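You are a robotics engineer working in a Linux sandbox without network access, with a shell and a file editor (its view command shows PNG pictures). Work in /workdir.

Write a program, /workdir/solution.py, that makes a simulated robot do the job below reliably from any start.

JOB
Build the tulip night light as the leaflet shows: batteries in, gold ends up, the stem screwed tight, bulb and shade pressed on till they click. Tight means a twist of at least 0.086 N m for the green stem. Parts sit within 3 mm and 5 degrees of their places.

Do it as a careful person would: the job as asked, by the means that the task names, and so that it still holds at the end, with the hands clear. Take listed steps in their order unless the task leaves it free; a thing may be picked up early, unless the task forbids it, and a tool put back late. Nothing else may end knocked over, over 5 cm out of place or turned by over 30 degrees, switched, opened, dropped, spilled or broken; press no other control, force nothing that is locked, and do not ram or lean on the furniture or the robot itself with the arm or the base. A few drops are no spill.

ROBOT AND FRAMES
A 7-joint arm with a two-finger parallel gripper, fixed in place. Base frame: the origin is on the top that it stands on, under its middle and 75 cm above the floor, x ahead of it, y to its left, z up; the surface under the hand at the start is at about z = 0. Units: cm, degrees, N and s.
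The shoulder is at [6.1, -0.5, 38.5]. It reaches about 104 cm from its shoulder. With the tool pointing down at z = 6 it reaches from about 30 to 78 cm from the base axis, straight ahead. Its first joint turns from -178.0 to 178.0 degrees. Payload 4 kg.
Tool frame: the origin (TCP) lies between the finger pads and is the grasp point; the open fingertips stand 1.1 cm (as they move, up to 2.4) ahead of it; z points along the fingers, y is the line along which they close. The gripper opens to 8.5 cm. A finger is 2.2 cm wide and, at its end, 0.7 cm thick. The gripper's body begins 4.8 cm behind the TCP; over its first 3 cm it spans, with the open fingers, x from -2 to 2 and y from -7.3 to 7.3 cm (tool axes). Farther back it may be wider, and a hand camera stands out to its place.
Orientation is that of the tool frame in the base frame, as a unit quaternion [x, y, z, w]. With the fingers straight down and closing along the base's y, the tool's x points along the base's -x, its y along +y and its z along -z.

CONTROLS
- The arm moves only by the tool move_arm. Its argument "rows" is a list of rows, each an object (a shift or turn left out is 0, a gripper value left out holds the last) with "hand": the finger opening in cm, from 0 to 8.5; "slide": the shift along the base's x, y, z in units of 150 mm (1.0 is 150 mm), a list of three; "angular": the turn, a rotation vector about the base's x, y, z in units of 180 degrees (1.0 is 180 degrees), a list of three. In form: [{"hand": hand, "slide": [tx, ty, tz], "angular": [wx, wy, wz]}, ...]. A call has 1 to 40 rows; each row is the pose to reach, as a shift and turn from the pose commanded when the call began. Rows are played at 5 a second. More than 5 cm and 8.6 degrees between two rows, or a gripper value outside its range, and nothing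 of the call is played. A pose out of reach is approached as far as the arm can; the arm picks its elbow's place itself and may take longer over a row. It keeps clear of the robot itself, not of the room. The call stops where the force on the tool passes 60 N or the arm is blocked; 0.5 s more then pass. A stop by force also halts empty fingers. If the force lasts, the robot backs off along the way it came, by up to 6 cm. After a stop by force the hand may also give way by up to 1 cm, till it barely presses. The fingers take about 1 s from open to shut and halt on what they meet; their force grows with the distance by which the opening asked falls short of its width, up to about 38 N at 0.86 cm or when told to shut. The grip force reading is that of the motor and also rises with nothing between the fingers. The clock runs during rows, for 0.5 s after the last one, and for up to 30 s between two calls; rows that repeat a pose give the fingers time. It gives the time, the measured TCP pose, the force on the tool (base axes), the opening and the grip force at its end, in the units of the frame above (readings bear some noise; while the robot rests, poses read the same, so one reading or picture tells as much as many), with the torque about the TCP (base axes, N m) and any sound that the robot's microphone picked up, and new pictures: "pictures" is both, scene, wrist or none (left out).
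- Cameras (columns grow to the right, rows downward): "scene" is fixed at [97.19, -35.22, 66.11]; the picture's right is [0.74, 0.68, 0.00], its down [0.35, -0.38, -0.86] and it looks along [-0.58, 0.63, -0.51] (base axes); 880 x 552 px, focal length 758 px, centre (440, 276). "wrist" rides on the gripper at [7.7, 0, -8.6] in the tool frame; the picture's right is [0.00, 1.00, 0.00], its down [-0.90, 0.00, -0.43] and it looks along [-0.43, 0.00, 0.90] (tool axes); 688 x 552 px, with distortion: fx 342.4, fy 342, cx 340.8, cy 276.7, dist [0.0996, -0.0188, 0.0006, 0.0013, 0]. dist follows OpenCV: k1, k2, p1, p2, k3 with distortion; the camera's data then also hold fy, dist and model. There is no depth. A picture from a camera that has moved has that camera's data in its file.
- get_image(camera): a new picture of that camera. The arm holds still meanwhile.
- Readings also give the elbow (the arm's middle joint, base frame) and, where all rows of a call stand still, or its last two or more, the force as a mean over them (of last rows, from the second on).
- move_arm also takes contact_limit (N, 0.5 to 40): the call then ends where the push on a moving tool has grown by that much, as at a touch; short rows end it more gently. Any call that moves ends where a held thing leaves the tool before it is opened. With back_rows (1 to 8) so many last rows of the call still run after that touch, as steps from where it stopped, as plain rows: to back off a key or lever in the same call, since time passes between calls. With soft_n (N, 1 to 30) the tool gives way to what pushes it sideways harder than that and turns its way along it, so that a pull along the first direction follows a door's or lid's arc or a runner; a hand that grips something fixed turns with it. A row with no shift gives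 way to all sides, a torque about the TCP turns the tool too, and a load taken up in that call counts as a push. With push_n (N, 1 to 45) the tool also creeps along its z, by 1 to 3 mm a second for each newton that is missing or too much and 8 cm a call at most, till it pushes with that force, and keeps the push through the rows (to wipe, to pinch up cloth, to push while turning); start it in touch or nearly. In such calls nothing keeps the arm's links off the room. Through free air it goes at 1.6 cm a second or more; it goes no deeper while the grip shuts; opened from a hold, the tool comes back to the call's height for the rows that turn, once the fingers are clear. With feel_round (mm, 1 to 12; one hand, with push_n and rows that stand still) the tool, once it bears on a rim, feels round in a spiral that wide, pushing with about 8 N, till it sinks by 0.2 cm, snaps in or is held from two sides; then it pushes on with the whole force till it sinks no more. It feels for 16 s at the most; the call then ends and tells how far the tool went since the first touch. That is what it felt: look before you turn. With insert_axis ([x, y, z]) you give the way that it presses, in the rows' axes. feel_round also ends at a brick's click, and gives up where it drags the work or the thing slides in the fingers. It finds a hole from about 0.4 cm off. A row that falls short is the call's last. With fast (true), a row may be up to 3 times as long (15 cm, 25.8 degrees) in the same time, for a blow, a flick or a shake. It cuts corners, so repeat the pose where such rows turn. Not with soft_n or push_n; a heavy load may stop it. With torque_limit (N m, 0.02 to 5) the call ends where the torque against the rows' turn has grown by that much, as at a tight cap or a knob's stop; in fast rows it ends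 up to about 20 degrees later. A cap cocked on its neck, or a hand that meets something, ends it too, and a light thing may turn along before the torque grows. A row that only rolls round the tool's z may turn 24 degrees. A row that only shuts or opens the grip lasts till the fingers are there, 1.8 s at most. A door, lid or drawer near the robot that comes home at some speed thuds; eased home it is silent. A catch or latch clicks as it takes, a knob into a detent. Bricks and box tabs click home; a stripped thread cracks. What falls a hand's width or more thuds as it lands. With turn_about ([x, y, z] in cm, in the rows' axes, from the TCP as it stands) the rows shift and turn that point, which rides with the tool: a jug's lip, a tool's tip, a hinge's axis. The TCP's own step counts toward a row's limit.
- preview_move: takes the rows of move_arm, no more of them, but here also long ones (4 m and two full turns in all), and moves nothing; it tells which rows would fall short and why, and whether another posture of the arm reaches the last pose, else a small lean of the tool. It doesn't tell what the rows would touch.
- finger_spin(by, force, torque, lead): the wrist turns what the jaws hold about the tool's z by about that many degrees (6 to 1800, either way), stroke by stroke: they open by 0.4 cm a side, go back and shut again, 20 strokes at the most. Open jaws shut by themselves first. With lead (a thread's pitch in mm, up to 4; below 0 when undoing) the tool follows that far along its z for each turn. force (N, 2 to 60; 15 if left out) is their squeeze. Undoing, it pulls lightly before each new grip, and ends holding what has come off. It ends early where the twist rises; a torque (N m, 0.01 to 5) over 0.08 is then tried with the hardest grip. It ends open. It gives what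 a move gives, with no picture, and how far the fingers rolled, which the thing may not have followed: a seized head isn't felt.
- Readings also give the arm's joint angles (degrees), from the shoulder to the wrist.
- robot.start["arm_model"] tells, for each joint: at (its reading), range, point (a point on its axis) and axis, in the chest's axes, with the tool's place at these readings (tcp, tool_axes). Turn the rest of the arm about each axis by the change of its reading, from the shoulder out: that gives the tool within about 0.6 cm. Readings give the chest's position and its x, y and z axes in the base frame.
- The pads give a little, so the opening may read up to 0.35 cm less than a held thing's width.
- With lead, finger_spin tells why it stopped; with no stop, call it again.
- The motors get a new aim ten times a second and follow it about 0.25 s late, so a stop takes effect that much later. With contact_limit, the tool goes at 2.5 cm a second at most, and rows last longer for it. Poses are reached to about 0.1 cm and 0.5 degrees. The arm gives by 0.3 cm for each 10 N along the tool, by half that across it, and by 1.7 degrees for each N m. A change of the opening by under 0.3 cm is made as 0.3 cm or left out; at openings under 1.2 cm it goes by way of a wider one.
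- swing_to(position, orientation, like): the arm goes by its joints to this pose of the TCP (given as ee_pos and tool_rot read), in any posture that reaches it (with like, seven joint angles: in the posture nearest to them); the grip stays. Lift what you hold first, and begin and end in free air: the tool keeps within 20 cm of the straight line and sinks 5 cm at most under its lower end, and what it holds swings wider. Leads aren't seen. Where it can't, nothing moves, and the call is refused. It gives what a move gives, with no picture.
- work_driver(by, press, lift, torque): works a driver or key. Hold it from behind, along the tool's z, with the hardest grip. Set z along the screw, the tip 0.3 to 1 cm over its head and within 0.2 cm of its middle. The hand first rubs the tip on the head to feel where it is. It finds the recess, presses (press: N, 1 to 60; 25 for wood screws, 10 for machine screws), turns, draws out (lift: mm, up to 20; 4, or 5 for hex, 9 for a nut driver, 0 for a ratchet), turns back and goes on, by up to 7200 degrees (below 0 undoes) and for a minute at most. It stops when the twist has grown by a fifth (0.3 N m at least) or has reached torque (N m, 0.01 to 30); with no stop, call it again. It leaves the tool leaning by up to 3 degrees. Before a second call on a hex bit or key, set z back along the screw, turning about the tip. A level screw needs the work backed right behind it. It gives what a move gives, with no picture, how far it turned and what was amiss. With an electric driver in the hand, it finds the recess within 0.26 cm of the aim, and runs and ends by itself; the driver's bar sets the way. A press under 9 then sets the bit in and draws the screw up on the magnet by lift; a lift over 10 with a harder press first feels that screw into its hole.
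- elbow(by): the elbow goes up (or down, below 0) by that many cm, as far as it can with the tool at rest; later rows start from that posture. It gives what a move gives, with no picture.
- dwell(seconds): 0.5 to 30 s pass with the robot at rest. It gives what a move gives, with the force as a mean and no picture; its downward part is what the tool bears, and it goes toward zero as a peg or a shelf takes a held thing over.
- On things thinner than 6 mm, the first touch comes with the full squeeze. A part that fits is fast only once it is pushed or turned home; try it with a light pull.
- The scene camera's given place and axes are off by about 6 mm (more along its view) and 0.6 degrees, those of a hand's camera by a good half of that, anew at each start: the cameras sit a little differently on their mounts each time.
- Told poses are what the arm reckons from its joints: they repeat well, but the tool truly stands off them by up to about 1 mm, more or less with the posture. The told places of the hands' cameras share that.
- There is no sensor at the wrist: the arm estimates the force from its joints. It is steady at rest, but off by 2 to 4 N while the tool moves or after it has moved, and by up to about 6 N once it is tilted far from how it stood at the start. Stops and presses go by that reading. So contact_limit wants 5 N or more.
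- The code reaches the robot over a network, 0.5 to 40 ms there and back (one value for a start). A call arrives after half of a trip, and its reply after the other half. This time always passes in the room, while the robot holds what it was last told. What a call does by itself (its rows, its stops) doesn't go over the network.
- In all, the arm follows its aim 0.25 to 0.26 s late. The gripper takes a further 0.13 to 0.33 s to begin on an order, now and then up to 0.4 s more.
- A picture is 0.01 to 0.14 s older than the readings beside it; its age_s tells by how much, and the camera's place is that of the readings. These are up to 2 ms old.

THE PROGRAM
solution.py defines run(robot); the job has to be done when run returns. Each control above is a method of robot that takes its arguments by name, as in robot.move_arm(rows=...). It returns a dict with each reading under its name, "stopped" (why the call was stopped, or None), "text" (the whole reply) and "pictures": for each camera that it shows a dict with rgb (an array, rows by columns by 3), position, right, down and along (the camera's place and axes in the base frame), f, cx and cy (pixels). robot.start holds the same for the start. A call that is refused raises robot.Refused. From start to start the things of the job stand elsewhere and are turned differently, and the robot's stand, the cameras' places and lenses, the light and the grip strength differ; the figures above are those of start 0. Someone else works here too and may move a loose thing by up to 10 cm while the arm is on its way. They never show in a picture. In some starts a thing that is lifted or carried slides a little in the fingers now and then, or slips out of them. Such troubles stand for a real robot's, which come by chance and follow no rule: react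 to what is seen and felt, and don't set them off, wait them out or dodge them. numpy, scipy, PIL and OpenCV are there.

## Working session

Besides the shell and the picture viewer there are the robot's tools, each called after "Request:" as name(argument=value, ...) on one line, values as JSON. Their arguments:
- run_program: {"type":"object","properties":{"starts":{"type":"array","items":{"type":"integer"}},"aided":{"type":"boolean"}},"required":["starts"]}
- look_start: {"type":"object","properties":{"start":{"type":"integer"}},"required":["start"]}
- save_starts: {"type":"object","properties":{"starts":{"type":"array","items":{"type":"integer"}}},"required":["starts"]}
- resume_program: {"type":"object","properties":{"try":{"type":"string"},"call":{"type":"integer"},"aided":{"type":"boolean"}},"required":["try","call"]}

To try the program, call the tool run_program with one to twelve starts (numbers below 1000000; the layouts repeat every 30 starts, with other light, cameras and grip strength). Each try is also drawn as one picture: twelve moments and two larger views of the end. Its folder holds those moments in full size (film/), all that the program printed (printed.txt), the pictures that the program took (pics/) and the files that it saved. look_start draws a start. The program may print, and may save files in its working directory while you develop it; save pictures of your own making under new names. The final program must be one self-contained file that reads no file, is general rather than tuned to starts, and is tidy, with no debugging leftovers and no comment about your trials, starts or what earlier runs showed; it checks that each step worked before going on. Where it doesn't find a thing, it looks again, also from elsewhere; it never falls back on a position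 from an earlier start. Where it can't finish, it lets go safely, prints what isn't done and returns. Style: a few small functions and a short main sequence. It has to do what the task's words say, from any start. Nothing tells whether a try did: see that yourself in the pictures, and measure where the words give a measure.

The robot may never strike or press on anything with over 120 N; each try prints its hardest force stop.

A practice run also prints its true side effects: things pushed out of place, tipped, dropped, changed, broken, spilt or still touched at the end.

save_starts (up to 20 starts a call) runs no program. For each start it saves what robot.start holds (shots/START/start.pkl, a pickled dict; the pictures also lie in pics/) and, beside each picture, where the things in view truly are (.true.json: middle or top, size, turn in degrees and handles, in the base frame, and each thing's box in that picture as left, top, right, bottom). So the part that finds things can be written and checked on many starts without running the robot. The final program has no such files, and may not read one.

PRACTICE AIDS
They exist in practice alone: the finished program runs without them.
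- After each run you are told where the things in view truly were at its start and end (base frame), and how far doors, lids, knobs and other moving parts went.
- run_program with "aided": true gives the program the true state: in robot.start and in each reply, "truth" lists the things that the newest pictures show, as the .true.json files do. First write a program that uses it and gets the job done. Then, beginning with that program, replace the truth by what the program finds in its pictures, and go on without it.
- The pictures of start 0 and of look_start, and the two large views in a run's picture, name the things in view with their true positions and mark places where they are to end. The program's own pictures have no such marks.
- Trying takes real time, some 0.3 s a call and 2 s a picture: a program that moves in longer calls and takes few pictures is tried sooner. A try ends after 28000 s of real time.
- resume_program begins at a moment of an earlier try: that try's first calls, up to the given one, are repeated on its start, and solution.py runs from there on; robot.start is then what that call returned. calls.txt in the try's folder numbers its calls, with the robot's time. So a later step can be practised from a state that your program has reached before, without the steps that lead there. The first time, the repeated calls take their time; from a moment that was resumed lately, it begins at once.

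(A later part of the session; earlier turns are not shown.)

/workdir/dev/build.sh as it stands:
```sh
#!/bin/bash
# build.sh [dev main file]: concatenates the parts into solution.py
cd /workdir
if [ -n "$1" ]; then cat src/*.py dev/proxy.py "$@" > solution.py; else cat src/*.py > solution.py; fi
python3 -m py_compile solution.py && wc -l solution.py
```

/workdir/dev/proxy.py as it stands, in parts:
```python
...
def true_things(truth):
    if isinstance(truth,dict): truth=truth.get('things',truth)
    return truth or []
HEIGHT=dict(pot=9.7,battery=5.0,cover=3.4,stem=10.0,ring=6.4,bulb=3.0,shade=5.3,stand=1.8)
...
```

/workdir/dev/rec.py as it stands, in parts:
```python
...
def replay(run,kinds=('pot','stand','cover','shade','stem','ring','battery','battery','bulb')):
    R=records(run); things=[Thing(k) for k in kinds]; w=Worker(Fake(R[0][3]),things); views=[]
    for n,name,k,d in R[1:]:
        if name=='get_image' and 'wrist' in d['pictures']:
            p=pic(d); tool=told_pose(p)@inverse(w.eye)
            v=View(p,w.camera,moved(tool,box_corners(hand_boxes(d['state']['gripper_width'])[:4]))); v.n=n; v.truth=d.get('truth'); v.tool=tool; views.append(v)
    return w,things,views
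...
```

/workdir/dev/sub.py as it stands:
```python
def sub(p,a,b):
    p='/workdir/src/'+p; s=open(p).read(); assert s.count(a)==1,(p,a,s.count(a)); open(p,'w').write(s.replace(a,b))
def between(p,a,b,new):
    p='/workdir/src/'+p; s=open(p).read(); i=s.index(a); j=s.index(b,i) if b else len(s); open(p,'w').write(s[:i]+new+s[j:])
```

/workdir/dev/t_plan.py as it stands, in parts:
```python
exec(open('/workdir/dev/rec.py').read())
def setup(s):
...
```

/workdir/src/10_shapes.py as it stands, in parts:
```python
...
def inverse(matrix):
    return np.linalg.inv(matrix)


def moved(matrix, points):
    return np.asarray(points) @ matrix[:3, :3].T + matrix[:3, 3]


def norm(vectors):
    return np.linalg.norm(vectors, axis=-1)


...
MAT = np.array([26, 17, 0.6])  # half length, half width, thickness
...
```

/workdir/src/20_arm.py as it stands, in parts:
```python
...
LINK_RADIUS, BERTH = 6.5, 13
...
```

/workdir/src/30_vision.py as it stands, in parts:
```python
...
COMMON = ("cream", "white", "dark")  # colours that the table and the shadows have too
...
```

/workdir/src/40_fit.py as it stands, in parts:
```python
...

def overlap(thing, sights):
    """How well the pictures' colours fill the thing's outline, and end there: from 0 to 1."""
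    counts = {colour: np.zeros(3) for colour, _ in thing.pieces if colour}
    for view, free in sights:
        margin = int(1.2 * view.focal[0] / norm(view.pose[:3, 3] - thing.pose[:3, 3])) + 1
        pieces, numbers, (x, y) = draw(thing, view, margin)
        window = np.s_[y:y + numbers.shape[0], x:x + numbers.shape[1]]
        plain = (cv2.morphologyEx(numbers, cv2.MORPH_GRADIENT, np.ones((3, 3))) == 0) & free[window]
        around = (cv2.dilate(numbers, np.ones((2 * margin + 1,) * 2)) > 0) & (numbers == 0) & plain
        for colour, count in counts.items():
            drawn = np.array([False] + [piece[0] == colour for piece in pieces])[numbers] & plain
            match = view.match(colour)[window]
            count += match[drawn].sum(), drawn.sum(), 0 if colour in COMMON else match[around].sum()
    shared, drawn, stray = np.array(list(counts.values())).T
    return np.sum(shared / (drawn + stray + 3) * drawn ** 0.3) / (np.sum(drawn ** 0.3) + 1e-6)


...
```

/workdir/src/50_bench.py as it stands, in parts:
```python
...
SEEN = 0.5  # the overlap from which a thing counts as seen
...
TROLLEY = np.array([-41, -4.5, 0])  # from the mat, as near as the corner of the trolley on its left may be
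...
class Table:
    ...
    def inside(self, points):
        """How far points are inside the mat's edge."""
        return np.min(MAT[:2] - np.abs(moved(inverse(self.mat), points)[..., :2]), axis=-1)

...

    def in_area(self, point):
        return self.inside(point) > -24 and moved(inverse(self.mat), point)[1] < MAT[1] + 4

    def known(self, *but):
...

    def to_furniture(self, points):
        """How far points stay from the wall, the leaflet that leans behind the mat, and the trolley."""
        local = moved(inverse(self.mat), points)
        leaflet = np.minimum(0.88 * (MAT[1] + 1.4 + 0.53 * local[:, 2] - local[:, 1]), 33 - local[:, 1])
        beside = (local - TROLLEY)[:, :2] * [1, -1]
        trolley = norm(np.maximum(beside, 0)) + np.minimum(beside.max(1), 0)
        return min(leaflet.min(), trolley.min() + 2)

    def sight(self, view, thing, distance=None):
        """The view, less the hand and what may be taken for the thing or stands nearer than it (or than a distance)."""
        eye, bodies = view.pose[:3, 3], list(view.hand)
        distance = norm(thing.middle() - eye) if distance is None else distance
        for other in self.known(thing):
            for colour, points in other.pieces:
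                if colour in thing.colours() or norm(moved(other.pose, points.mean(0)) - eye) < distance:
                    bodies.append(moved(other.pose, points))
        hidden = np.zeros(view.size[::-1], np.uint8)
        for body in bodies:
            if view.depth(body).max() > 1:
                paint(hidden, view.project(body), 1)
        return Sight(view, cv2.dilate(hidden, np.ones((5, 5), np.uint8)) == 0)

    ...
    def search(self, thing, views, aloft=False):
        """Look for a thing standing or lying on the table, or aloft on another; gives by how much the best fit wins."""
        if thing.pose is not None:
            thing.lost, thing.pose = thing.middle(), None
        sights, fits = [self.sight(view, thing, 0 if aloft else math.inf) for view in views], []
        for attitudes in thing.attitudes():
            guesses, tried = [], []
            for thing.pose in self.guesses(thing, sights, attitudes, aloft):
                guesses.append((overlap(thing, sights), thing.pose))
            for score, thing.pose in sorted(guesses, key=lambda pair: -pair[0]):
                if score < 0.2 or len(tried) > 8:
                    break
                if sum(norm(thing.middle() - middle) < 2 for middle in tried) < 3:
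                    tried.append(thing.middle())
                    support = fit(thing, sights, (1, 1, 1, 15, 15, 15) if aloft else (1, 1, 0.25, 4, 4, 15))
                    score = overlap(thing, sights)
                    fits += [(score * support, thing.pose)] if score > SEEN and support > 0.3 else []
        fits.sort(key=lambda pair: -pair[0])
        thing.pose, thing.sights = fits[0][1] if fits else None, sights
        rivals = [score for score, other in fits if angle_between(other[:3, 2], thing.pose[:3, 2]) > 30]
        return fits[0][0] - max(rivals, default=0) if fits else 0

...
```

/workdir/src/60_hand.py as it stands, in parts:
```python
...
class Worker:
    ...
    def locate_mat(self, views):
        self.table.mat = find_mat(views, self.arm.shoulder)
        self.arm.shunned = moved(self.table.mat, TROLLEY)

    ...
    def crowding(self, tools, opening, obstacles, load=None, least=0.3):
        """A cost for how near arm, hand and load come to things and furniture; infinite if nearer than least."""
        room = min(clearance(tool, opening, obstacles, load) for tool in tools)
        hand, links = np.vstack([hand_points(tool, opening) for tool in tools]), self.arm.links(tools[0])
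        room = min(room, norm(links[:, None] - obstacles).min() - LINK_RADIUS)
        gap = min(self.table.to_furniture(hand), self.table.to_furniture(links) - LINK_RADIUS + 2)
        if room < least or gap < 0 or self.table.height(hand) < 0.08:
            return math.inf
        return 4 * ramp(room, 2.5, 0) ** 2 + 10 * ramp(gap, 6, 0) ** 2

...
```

View /tmp/a.png

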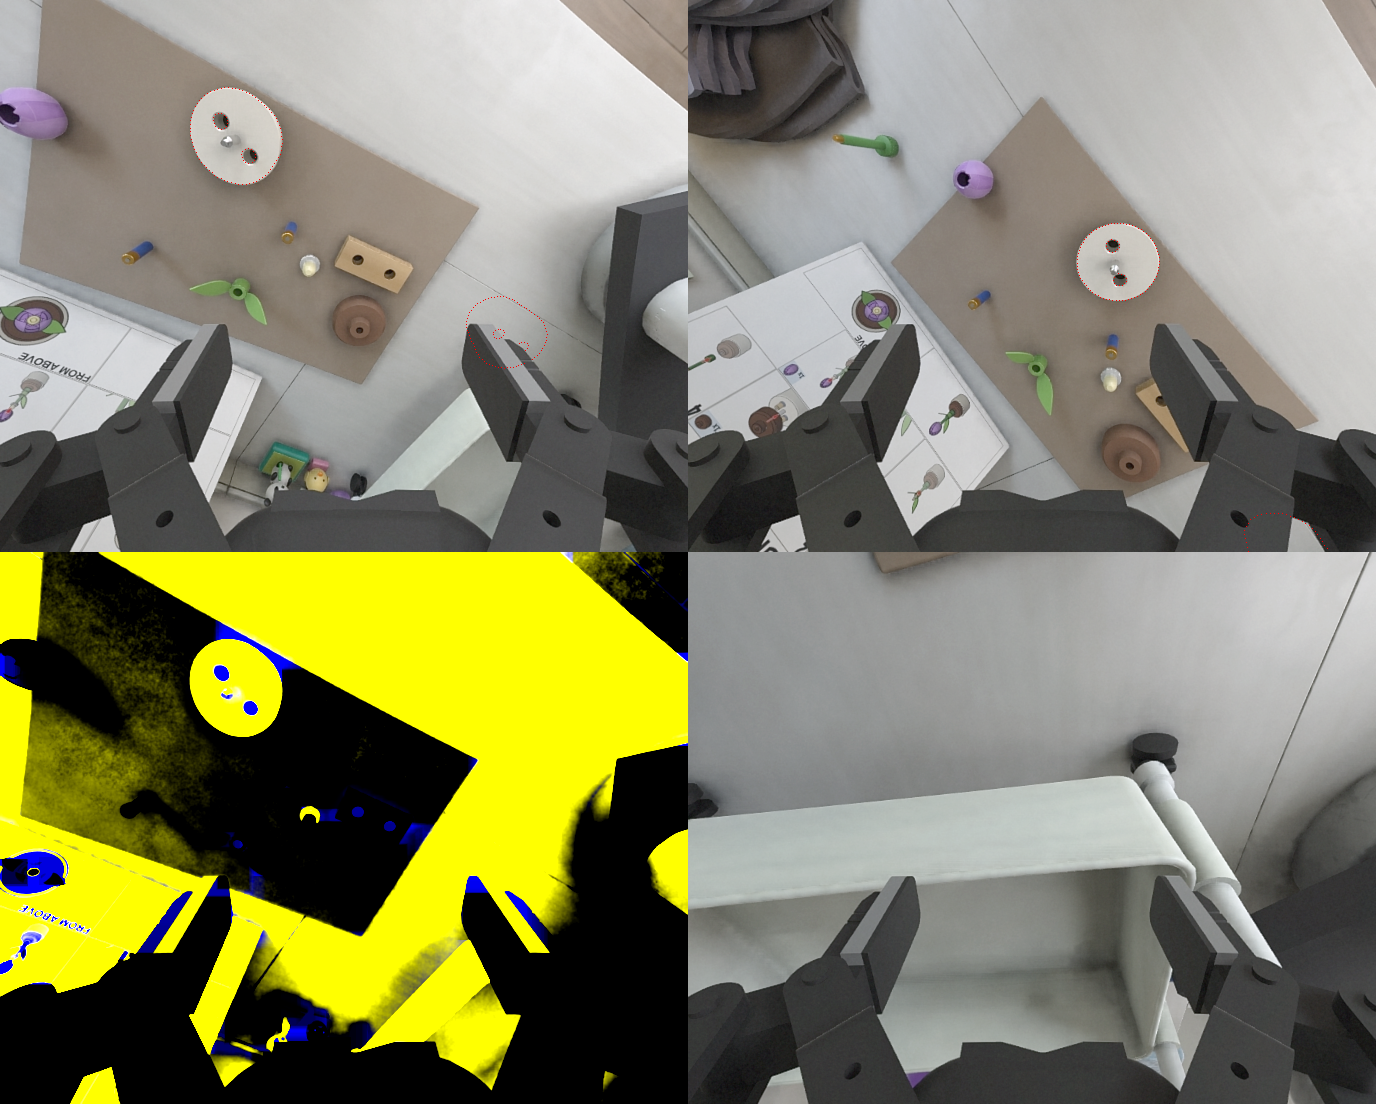

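```bash
cd /workdir; cat > /tmp/e.py <<'E'
exec(open('/workdir/dev/sub.py').read())
F='40_fit.py'
sub(F,'''def overlap(thing, sights):
    """How well the pictures' colours fill the thing's outline, and end there: from 0 to 1."""
''','''def overlap(thing, sights, proof=0):
    """How well the pictures' colours fill the thing's outline, and end there: from 0 to 1.

    It is marked down where the thing's telling colours show in less than the share given as proof."""
''')
sub(F,'''    return np.sum(shared / (drawn + stray + 3) * drawn ** 0.3) / (np.sum(drawn ** 0.3) + 1e-6)
''','''    telling = [colour not in COMMON for colour in counts]
    shown = min(1, shared[telling].sum() / (drawn[telling].sum() + 10) / proof) if proof else 1
    return shown * np.sum(shared / (drawn + stray + 3) * drawn ** 0.3) / (np.sum(drawn ** 0.3) + 1e-6)
''')
B='50_bench.py'
print(open('/workdir/src/50_bench.py').read().count('def in_area'), open('/workdir/src/40_fit.py').read().count('def overlap'))
E
grep -n "def overlap\|def in_area\|def search\|def crowding" src/*.py; python3 /tmp/e.py
```

```text
src/40_fit.py:23:def overlap(thing, sights):
src/50_bench.py:28:    def in_area(self, point):
src/50_bench.py:72:    def search(self, thing, views, aloft=False):
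src/60_hand.py:40:    def crowding(self, tools, opening, obstacles, load=None, least=0.3):
1 1
```

```bash
cd /workdir; cat > /tmp/e.py <<'E'
exec(open('/workdir/dev/sub.py').read())
B='50_bench.py'
sub(B,'''        return self.inside(point) > -24 and moved(inverse(self.mat), point)[1] < MAT[1] + 4
''','''        behind = moved(inverse(self.mat), point)[1] - MAT[1]
        return self.inside(point) > -24 and behind < 4 and self.to_trolley(point[None]) > 3
''')
between(B,'    def to_furniture(','    def sight(','''    def to_trolley(self, points):
        beside = (moved(inverse(self.mat), points) - TROLLEY)[:, :2] * [1, -1]
        return np.min(norm(np.maximum(beside, 0)) + np.minimum(beside.max(1), 0))

    def to_furniture(self, points):
        """How far points stay from the wall, the leaflet that leans behind the mat, and the trolley."""
        _, y, z = moved(inverse(self.mat), points).T
        return min(0.88 * np.min(MAT[1] + 1.4 + 0.53 * z - y), 33 - y.max(), self.to_trolley(points) + 2)

''')
sub(B,'guesses.append((overlap(thing, sights), thing.pose))','guesses.append((overlap(thing, sights, 0.7), thing.pose))')
sub(B,'if score < 0.2 or len(tried) > 8:','if score < 0.1 or len(tried) > 11:')
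sub(B,'''                    score = overlap(thing, sights)
''','''                    score = overlap(thing, sights, 0.6)
''')
H='60_hand.py'
sub(H,'gap = min(self.table.to_furniture(hand), self.table.to_furniture(links) - LINK_RADIUS + 2)','gap = min(self.table.to_furniture(hand) - 1.6 * (least - 0.3), self.table.to_furniture(links) - LINK_RADIUS + 2)')
E
python3 /tmp/e.py; cat > dev/t_search.py <<'E'
exec(open('/workdir/dev/rec.py').read())
import collections
np.set_printoptions(precision=2,suppress=True)
_fit=fit; C=[]
def fit(thing,sights,*a,**k):
    r=_fit(thing,sights,*a,**k); C.append((thing.pose,r,overlap(thing,sights,.6),overlap(thing,sights))); return r
out=[]
for f in sorted(sum([glob.glob(f'/workdir/runs/{p}/rec.pkl') for p in sys.argv[1:]],[])):
    run=f.split('/')[-2]; w,things,views=replay(run); w.locate_mat(views[:2]); TR=[x for v in views[:2] for x in true_things(v.truth)]
    for t in things:
        C.clear(); t0=time.process_time(); w.table.search(t,views[:2]); dt=time.process_time()-t0
        tr=[x['centre'] for x in TR if x['name'].endswith(t.kind) and (t.kind!='stand' or 'battery' in x['name'])]
        err=lambda P:min([norm(moved(P,[0,0,HEIGHT[t.kind]/2])-c) for c in tr] or [99])
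        good=max([(s*o,s,o,o0) for P,s,o,o0 in C if err(P)<2.6] or [(0,0,0,0)]); bad=max([(s*o,s,o,o0) for P,s,o,o0 in C if err(P)>4 and o>SEEN] or [(0,0,0,0)])
        out.append((t.kind,good,bad,dt))
        if t.pose is None or err(t.pose)>2.6 or good[0]<.4 or bad[1]>.3: print(run,t.kind,'NONE' if t.pose is None else '%.1f'%err(t.pose),len(tr),np.array(good),np.array(bad),flush=True)
for k in dict.fromkeys(o[0] for o in out):
    g=np.array([o[1] for o in out if o[0]==k and o[1][0]>0]); print(k,len(g),'support',np.percentile(g[:,1],[0,10,50]),'ov',np.percentile(g[:,2],[0,10,50]),'time %.1f'%np.mean([o[3] for o in out if o[0]==k]))
E
(python3 dev/t_search.py '023*' '018*' > /tmp/s1.txt 2>&1 &); python3 dev/t_search.py '016*' '01[2-5]*' ; sleep 15; cat /tmp/s1.txt
```

```text
012_start2 pot 0.6 2 [0.61 0.68 0.9  0.9 ] [0.26 0.37 0.7  0.7 ]
012_start21 pot 0.2 2 [0.66 0.75 0.87 0.87] [0.19 0.32 0.59 0.59]
018_start104 stem 0.1 2 [0.58 0.69 0.84 0.84] [0.38 0.46 0.83 0.83]
018_start104 battery 0.2 4 [0.39 0.47 0.83 0.83] [0 0 0 0]
018_start127 pot 1.0 2 [0.58 0.72 0.8  0.8 ] [0.25 0.36 0.71 0.71]
018_start130 pot 0.5 2 [0.63 0.78 0.81 0.81] [0.24 0.38 0.62 0.8 ]
018_start131 stand 0.7 2 [0.33 0.52 0.64 0.64] [0 0 0 0]
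018_start131 stem 5.3 2 [0.51 0.71 0.71 0.71] [0.55 0.67 0.81 0.81]
018_start142 pot 0.4 2 [0.81 0.86 0.94 0.94] [0.37 0.38 0.97 0.97]
018_start148 pot 0.9 2 [0.46 0.6  0.76 0.76] [0.35 0.4  0.86 0.86]
018_start148 ring 1.1 2 [0.74 0.79 0.93 0.93] [0.23 0.36 0.62 0.62]
018_start148 battery 0.7 4 [0.38 0.49 0.77 0.77] [0 0 0 0]
018_start148 battery 0.5 4 [0.3  0.42 0.71 0.71] [0 0 0 0]Traceback (most recent call last):
  File "/workdir/dev/t_search.py", line 9, in <module>
    run=f.split('/')[-2]; w,things,views=replay(run); w.locate_mat(views[:2]); TR=[x for v in views[:2] for x in true_things(v.truth)]
                                         ~~~~~~^^^^^
  File "<string>", line 22, in replay
  File "<string>", line 802, in __init__
KeyError: 'wrist'
```

```bash
cd /workdir; sed -i "s/    run=f.split('\/')\[-2\]; w,things/    run=f.split('\/')[-2]\n    if 'wrist' not in records(run)[0][3]['pictures'] or not records(run)[0][3].get('truth'): continue\n    w,things/" dev/t_search.py; python3 dev/t_search.py '016*' '01[2-5]*' ; cat /tmp/s1.txt
```

```text
012_start2 pot 0.6 2 [0.61 0.68 0.9  0.9 ] [0.26 0.37 0.7  0.7 ]
012_start21 pot 0.2 2 [0.66 0.75 0.87 0.87] [0.19 0.32 0.59 0.59]
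015_start0 stand 0.7 2 [0.34 0.46 0.73 0.73] [0 0 0 0]
015_start13 pot 1.4 2 [0.53 0.61 0.87 0.87] [0.23 0.34 0.68 0.68]
015_start13 stem 1.2 2 [0.32 0.49 0.66 0.66] [0 0 0 0]
015_start13 ring 0.6 2 [0.24 0.44 0.54 0.54] [0 0 0 0]
015_start13 bulb 1.2 2 [0.37 0.47 0.77 0.77] [0 0 0 0]
015_start19 stem 0.7 2 [0.66 0.69 0.95 0.95] [0.26 0.46 0.56 0.56]
015_start2 pot 0.7 2 [0.61 0.67 0.91 0.91] [0.28 0.4  0.69 0.69]
015_start21 pot 0.3 2 [0.66 0.75 0.87 0.87] [0.28 0.4  0.7  0.7 ]
015_start24 stand 0.6 2 [0.35 0.48 0.74 0.74] [0 0 0 0]
015_start24 battery 0.5 4 [0.26 0.39 0.67 0.67] [0 0 0 0]
015_start26 pot 0.8 2 [0.77 0.91 0.85 0.85] [0.36 0.38 0.92 0.92]
015_start29 bulb 0.3 2 [0.59 0.63 0.94 0.94] [0.17 0.33 0.51 0.63]
015_start8 stem 0.2 2 [0.68 0.71 0.97 0.97] [0.17 0.35 0.5  0.5 ]
015_start9 pot 0.2 2 [0.66 0.85 0.77 0.77] [0.24 0.34 0.72 0.72]
015_start9 stem 0.2 2 [0.75 0.78 0.96 0.96] [0.41 0.53 0.77 0.77]
016_start13 pot 1.4 2 [0.52 0.6  0.87 0.87] [0.23 0.34 0.67 0.67]
016_start13 stem 1.3 2 [0.32 0.51 0.63 0.63] [0 0 0 0]
016_start13 ring 1.0 2 [0.25 0.36 0.71 0.71] [0 0 0 0]
016_start13 bulb 1.2 2 [0.39 0.51 0.77 0.77] [0 0 0 0]
016_start14 pot 1.3 2 [0.79 0.89 0.89 0.89] [0.32 0.35 0.93 0.93]
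016_start14 shade 0.7 2 [0.36 0.4  0.91 0.91] [0 0 0 0]
016_start14 stem 0.4 2 [0.57 0.69 0.82 0.82] [0.45 0.52 0.86 0.86]
016_start15 pot 0.8 2 [0.54 0.66 0.82 0.82] [0.3  0.4  0.75 0.75]
016_start15 stem 0.5 2 [0.61 0.67 0.91 0.91] [0.28 0.47 0.61 0.61]
016_start15 battery 0.3 4 [0.26 0.47 0.57 0.57] [0 0 0 0]
016_start16 pot 0.2 2 [0.69 0.89 0.78 0.78] [0.21 0.31 0.66 0.66]
016_start16 stem 0.3 2 [0.72 0.74 0.98 0.98] [0.23 0.38 0.61 0.61]
016_start16 battery 2.7 4 [0.41 0.43 0.95 0.95] [0 0 0 0]
016_start18 battery 0.4 4 [0.29 0.46 0.63 0.63] [0 0 0 0]
016_start25 pot 0.5 2 [0.62 0.79 0.79 0.79] [0.17 0.32 0.54 0.63]
016_start25 stem 0.4 2 [0.68 0.74 0.92 0.92] [0.27 0.42 0.63 0.63]
016_start26 pot 0.9 2 [0.75 0.88 0.85 0.85] [0.35 0.38 0.91 0.91]
016_start3 battery 0.2 4 [0.3  0.46 0.65 0.65] [0 0 0 0]
016_start8 stem 0.3 2 [0.71 0.74 0.96 0.96] [0.16 0.3  0.51 0.51]
016_start9 pot 0.2 2 [0.66 0.86 0.77 0.77] [0.35 0.36 0.97 0.97]
016_start9 stem 0.3 2 [0.78 0.81 0.96 0.96] [0.39 0.53 0.73 0.73]
pot 26 support [0.54 0.63 0.78] ov [0.76 0.78 0.87] time 1.2
stand 26 support [0.46 0.55 0.78] ov [0.72 0.73 0.89] time 0.2
cover 26 support [0.51 0.59 0.76] ov [0.8  0.83 0.96] time 0.2
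shade 26 support [0.4  0.62 0.71] ov [0.84 0.86 0.96] time 0.5
stem 26 support [0.49 0.58 0.68] ov [0.63 0.84 0.96] time 0.7
ring 26 support [0.36 0.6  0.78] ov [0.54 0.93 0.99] time 0.4
battery 52 support [0.39 0.48 0.61] ov [0.57 0.8  0.9 ] time 0.4
bulb 26 support [0.47 0.54 0.67] ov [0.77 0.86 0.95] time 0.4
018_start104 stem 0.1 2 [0.58 0.69 0.84 0.84] [0.38 0.46 0.83 0.83]
018_start104 battery 0.2 4 [0.39 0.47 0.83 0.83] [0 0 0 0]
018_start127 pot 1.0 2 [0.58 0.72 0.8  0.8 ] [0.25 0.36 0.71 0.71]
018_start130 pot 0.5 2 [0.63 0.78 0.81 0.81] [0.24 0.38 0.62 0.8 ]
018_start131 stand 0.7 2 [0.33 0.52 0.64 0.64] [0 0 0 0]
018_start131 stem 5.3 2 [0.51 0.71 0.71 0.71] [0.55 0.67 0.81 0.81]
018_start142 pot 0.4 2 [0.81 0.86 0.94 0.94] [0.37 0.38 0.97 0.97]
018_start148 pot 0.9 2 [0.46 0.6  0.76 0.76] [0.35 0.4  0.86 0.86]
018_start148 ring 1.1 2 [0.74 0.79 0.93 0.93] [0.23 0.36 0.62 0.62]
018_start148 battery 0.7 4 [0.38 0.49 0.77 0.77] [0 0 0 0]
018_start148 battery 0.5 4 [0.3  0.42 0.71 0.71] [0 0 0 0]
018_start149 battery 0.3 4 [0.39 0.48 0.81 0.81] [0 0 0 0]
018_start18 stand 0.8 2 [0.31 0.53 0.6  0.6 ] [0 0 0 0]
018_start18 stem 0.4 2 [0.68 0.7  0.97 0.97] [0.25 0.4  0.63 0.63]
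018_start18 bulb 0.2 2 [0.34 0.49 0.7  0.7 ] [0 0 0 0]
018_start3 stem 0.4 2 [0.66 0.68 0.97 0.97] [0.22 0.43 0.51 0.51]
018_start8 stem 0.3 2 [0.67 0.7  0.96 0.96] [0.15 0.3  0.51 0.51]
023_start1 battery 0.6 4 [0.39 0.58 0.68 0.68] [0 0 0 0]
023_start18 battery 0.4 4 [0.25 0.43 0.59 0.59] [0 0 0 0]
023_start19 stem 0.7 2 [0.62 0.67 0.93 0.93] [0.24 0.44 0.56 0.56]
023_start2 pot 0.7 2 [0.63 0.69 0.91 0.91] [0.22 0.34 0.67 0.76]
023_start20 pot 0.4 2 [0.78 0.84 0.93 0.93] [0.24 0.34 0.72 0.72]
023_start20 stand 1.0 2 [0.35 0.54 0.66 0.66] [0 0 0 0]
023_start20 stem 0.4 2 [0.77 0.79 0.97 0.97] [0.22 0.43 0.51 0.51]
023_start3 stem 0.3 2 [0.64 0.67 0.96 0.96] [0.16 0.31 0.52 0.52]
023_start4 pot 1.2 2 [0.64 0.8  0.79 0.79] [0.23 0.37 0.61 0.61]
023_start4 stem 0.2 2 [0.77 0.78 0.98 0.98] [0.64 0.73 0.88 0.88]
023_start6 pot 0.8 2 [0.85 0.9  0.93 0.93] [0.17 0.33 0.53 0.58]
023_start6 stem 0.7 2 [0.7  0.74 0.95 0.95] [0.29 0.43 0.67 0.67]
023_start8 stem 0.4 2 [0.71 0.74 0.96 0.96] [0.16 0.32 0.52 0.52]
pot 22 support [0.6  0.64 0.78] ov [0.76 0.8  0.88] time 1.2
stand 22 support [0.5  0.52 0.73] ov [0.6  0.67 0.92] time 0.2
cover 22 support [0.58 0.67 0.76] ov [0.86 0.9  0.96] time 0.1
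shade 22 support [0.56 0.61 0.68] ov [0.86 0.87 0.95] time 0.5
stem 22 support [0.58 0.66 0.7 ] ov [0.71 0.85 0.96] time 0.8
ring 22 support [0.53 0.64 0.78] ov [0.93 0.97 0.98] time 0.5
battery 44 support [0.42 0.49 0.62] ov [0.59 0.75 0.9 ] time 0.4
bulb 22 support [0.49 0.54 0.64] ov [0.7  0.82 0.94] time 0.5
```

```bash
cd /workdir; cat > /tmp/e.py <<'E'
exec(open('/workdir/dev/sub.py').read())
B='50_bench.py'
sub(B,'''if score > SEEN and support > 0.3 else []''','''if score > SEEN and support > least else []''')
sub(B,'''        for attitudes in thing.attitudes():
            guesses, tried''','''        least = 0.45 if thing.kind == "pot" else 0.3  # the bare table has the pot's colour, only edges tell them apart
        for attitudes in thing.attitudes():
            guesses, tried''')
H='60_hand.py'
sub(H,'''        gap = min(self.table.to_furniture(hand) - 1.6 * (least - 0.3), self.table.to_furniture(links) - LINK_RADIUS + 2)
''','''        gap = min(self.table.to_furniture(hand) + 0.5 - 1.6 * least, self.table.to_furniture(links) + 2 - LINK_RADIUS)
''')
E
python3 /tmp/e.py; dev/build.sh dev/m2.py; (python3 dev/t_plan.py 0 3 16 18 8 15 21 24 6 10 > /tmp/p1.txt &) ; python3 dev/t_plan.py 4 7 13 17 19 25 26 14 12 20 | cut -c1-60,1000-; sleep 25; cut -c1-60 /tmp/p1.txt; grep -c "TROUBLE\|FAILED" /tmp/p1.txt
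```

```text
1483 solution.py
4 [ 1.8 11.3] stem 0>0 w1.2 lean 40>40 fall -0.0 [2.2 1.5] |
7 [ 4.3 11.7] battery 0>0 w1.4 lean 0>0 fall -0.0 [3.4 1.9] 
13 [ 2.9 13.1] battery 0>0 w1.4 lean 20>20 fall -0.0 [2.8 2.
17 [ 5.1 10.5] bulb 0>0 w1.8 lean 10>10 fall 0.0 [1.5 1.7] |
19 [ 7.  14.7] pot 6>0 w1.0 lean 6>0 fall -0.0 [2.2 1.4]
25 [ 1.8 13.5] shade 109>12 w4.9 lean 42>58 fall 0.0 [0.5 0.
26 [ 2.5 10.2] stem 86>86 w1.2 lean 56>56 fall -0.0 [2.5 1.4
14 [ 0.2 14.2] battery 0>0 w1.4 lean 20>20 fall -0.0 [1.4 1.
12 [ 3.5 14.1] 
20 [ 5.1 15. ] 
0 [2.3 9.3] shade 0>0 w4.9 lean 30>30 fall -0.0 [3.4 2.1]
3 [ 3.3 14.7] shade 109>12 w4.9 lean 42>58 fall 0.0 [0.9 1.2
16 [ 0.5 13.2] battery 0>0 w1.4 lean 20>20 fall -0.0 [1.7 1.
18 [ 5.8 13.7] pot 0>0 w1.0 lean 0>0 fall -0.0 [0.9 0.7] | r
8 [ 4.3 13. ] stem 0>0 w1.2 lean 10>10 fall 0.0 [2.8 2.1] | 
15 [ 0.6 12.6] pot 0>0 w1.0 lean 0>0 fall -0.0 [0.9 0.7] | s
21 [ 2.4 20.7] 
24 [ 0.7 13.8] pot 7>0 w1.0 lean 7>0 fall -0.0 [1.4 0.8] | s
6 [ 5.  13.1] shade 0>0 w4.9 lean 20>20 fall 0.0 [1.2 1.3]
10 [ 6.1 12.3] shade 0>0 w4.9 lean 20>20 fall -0.0 [0.6 0.7]
0
```

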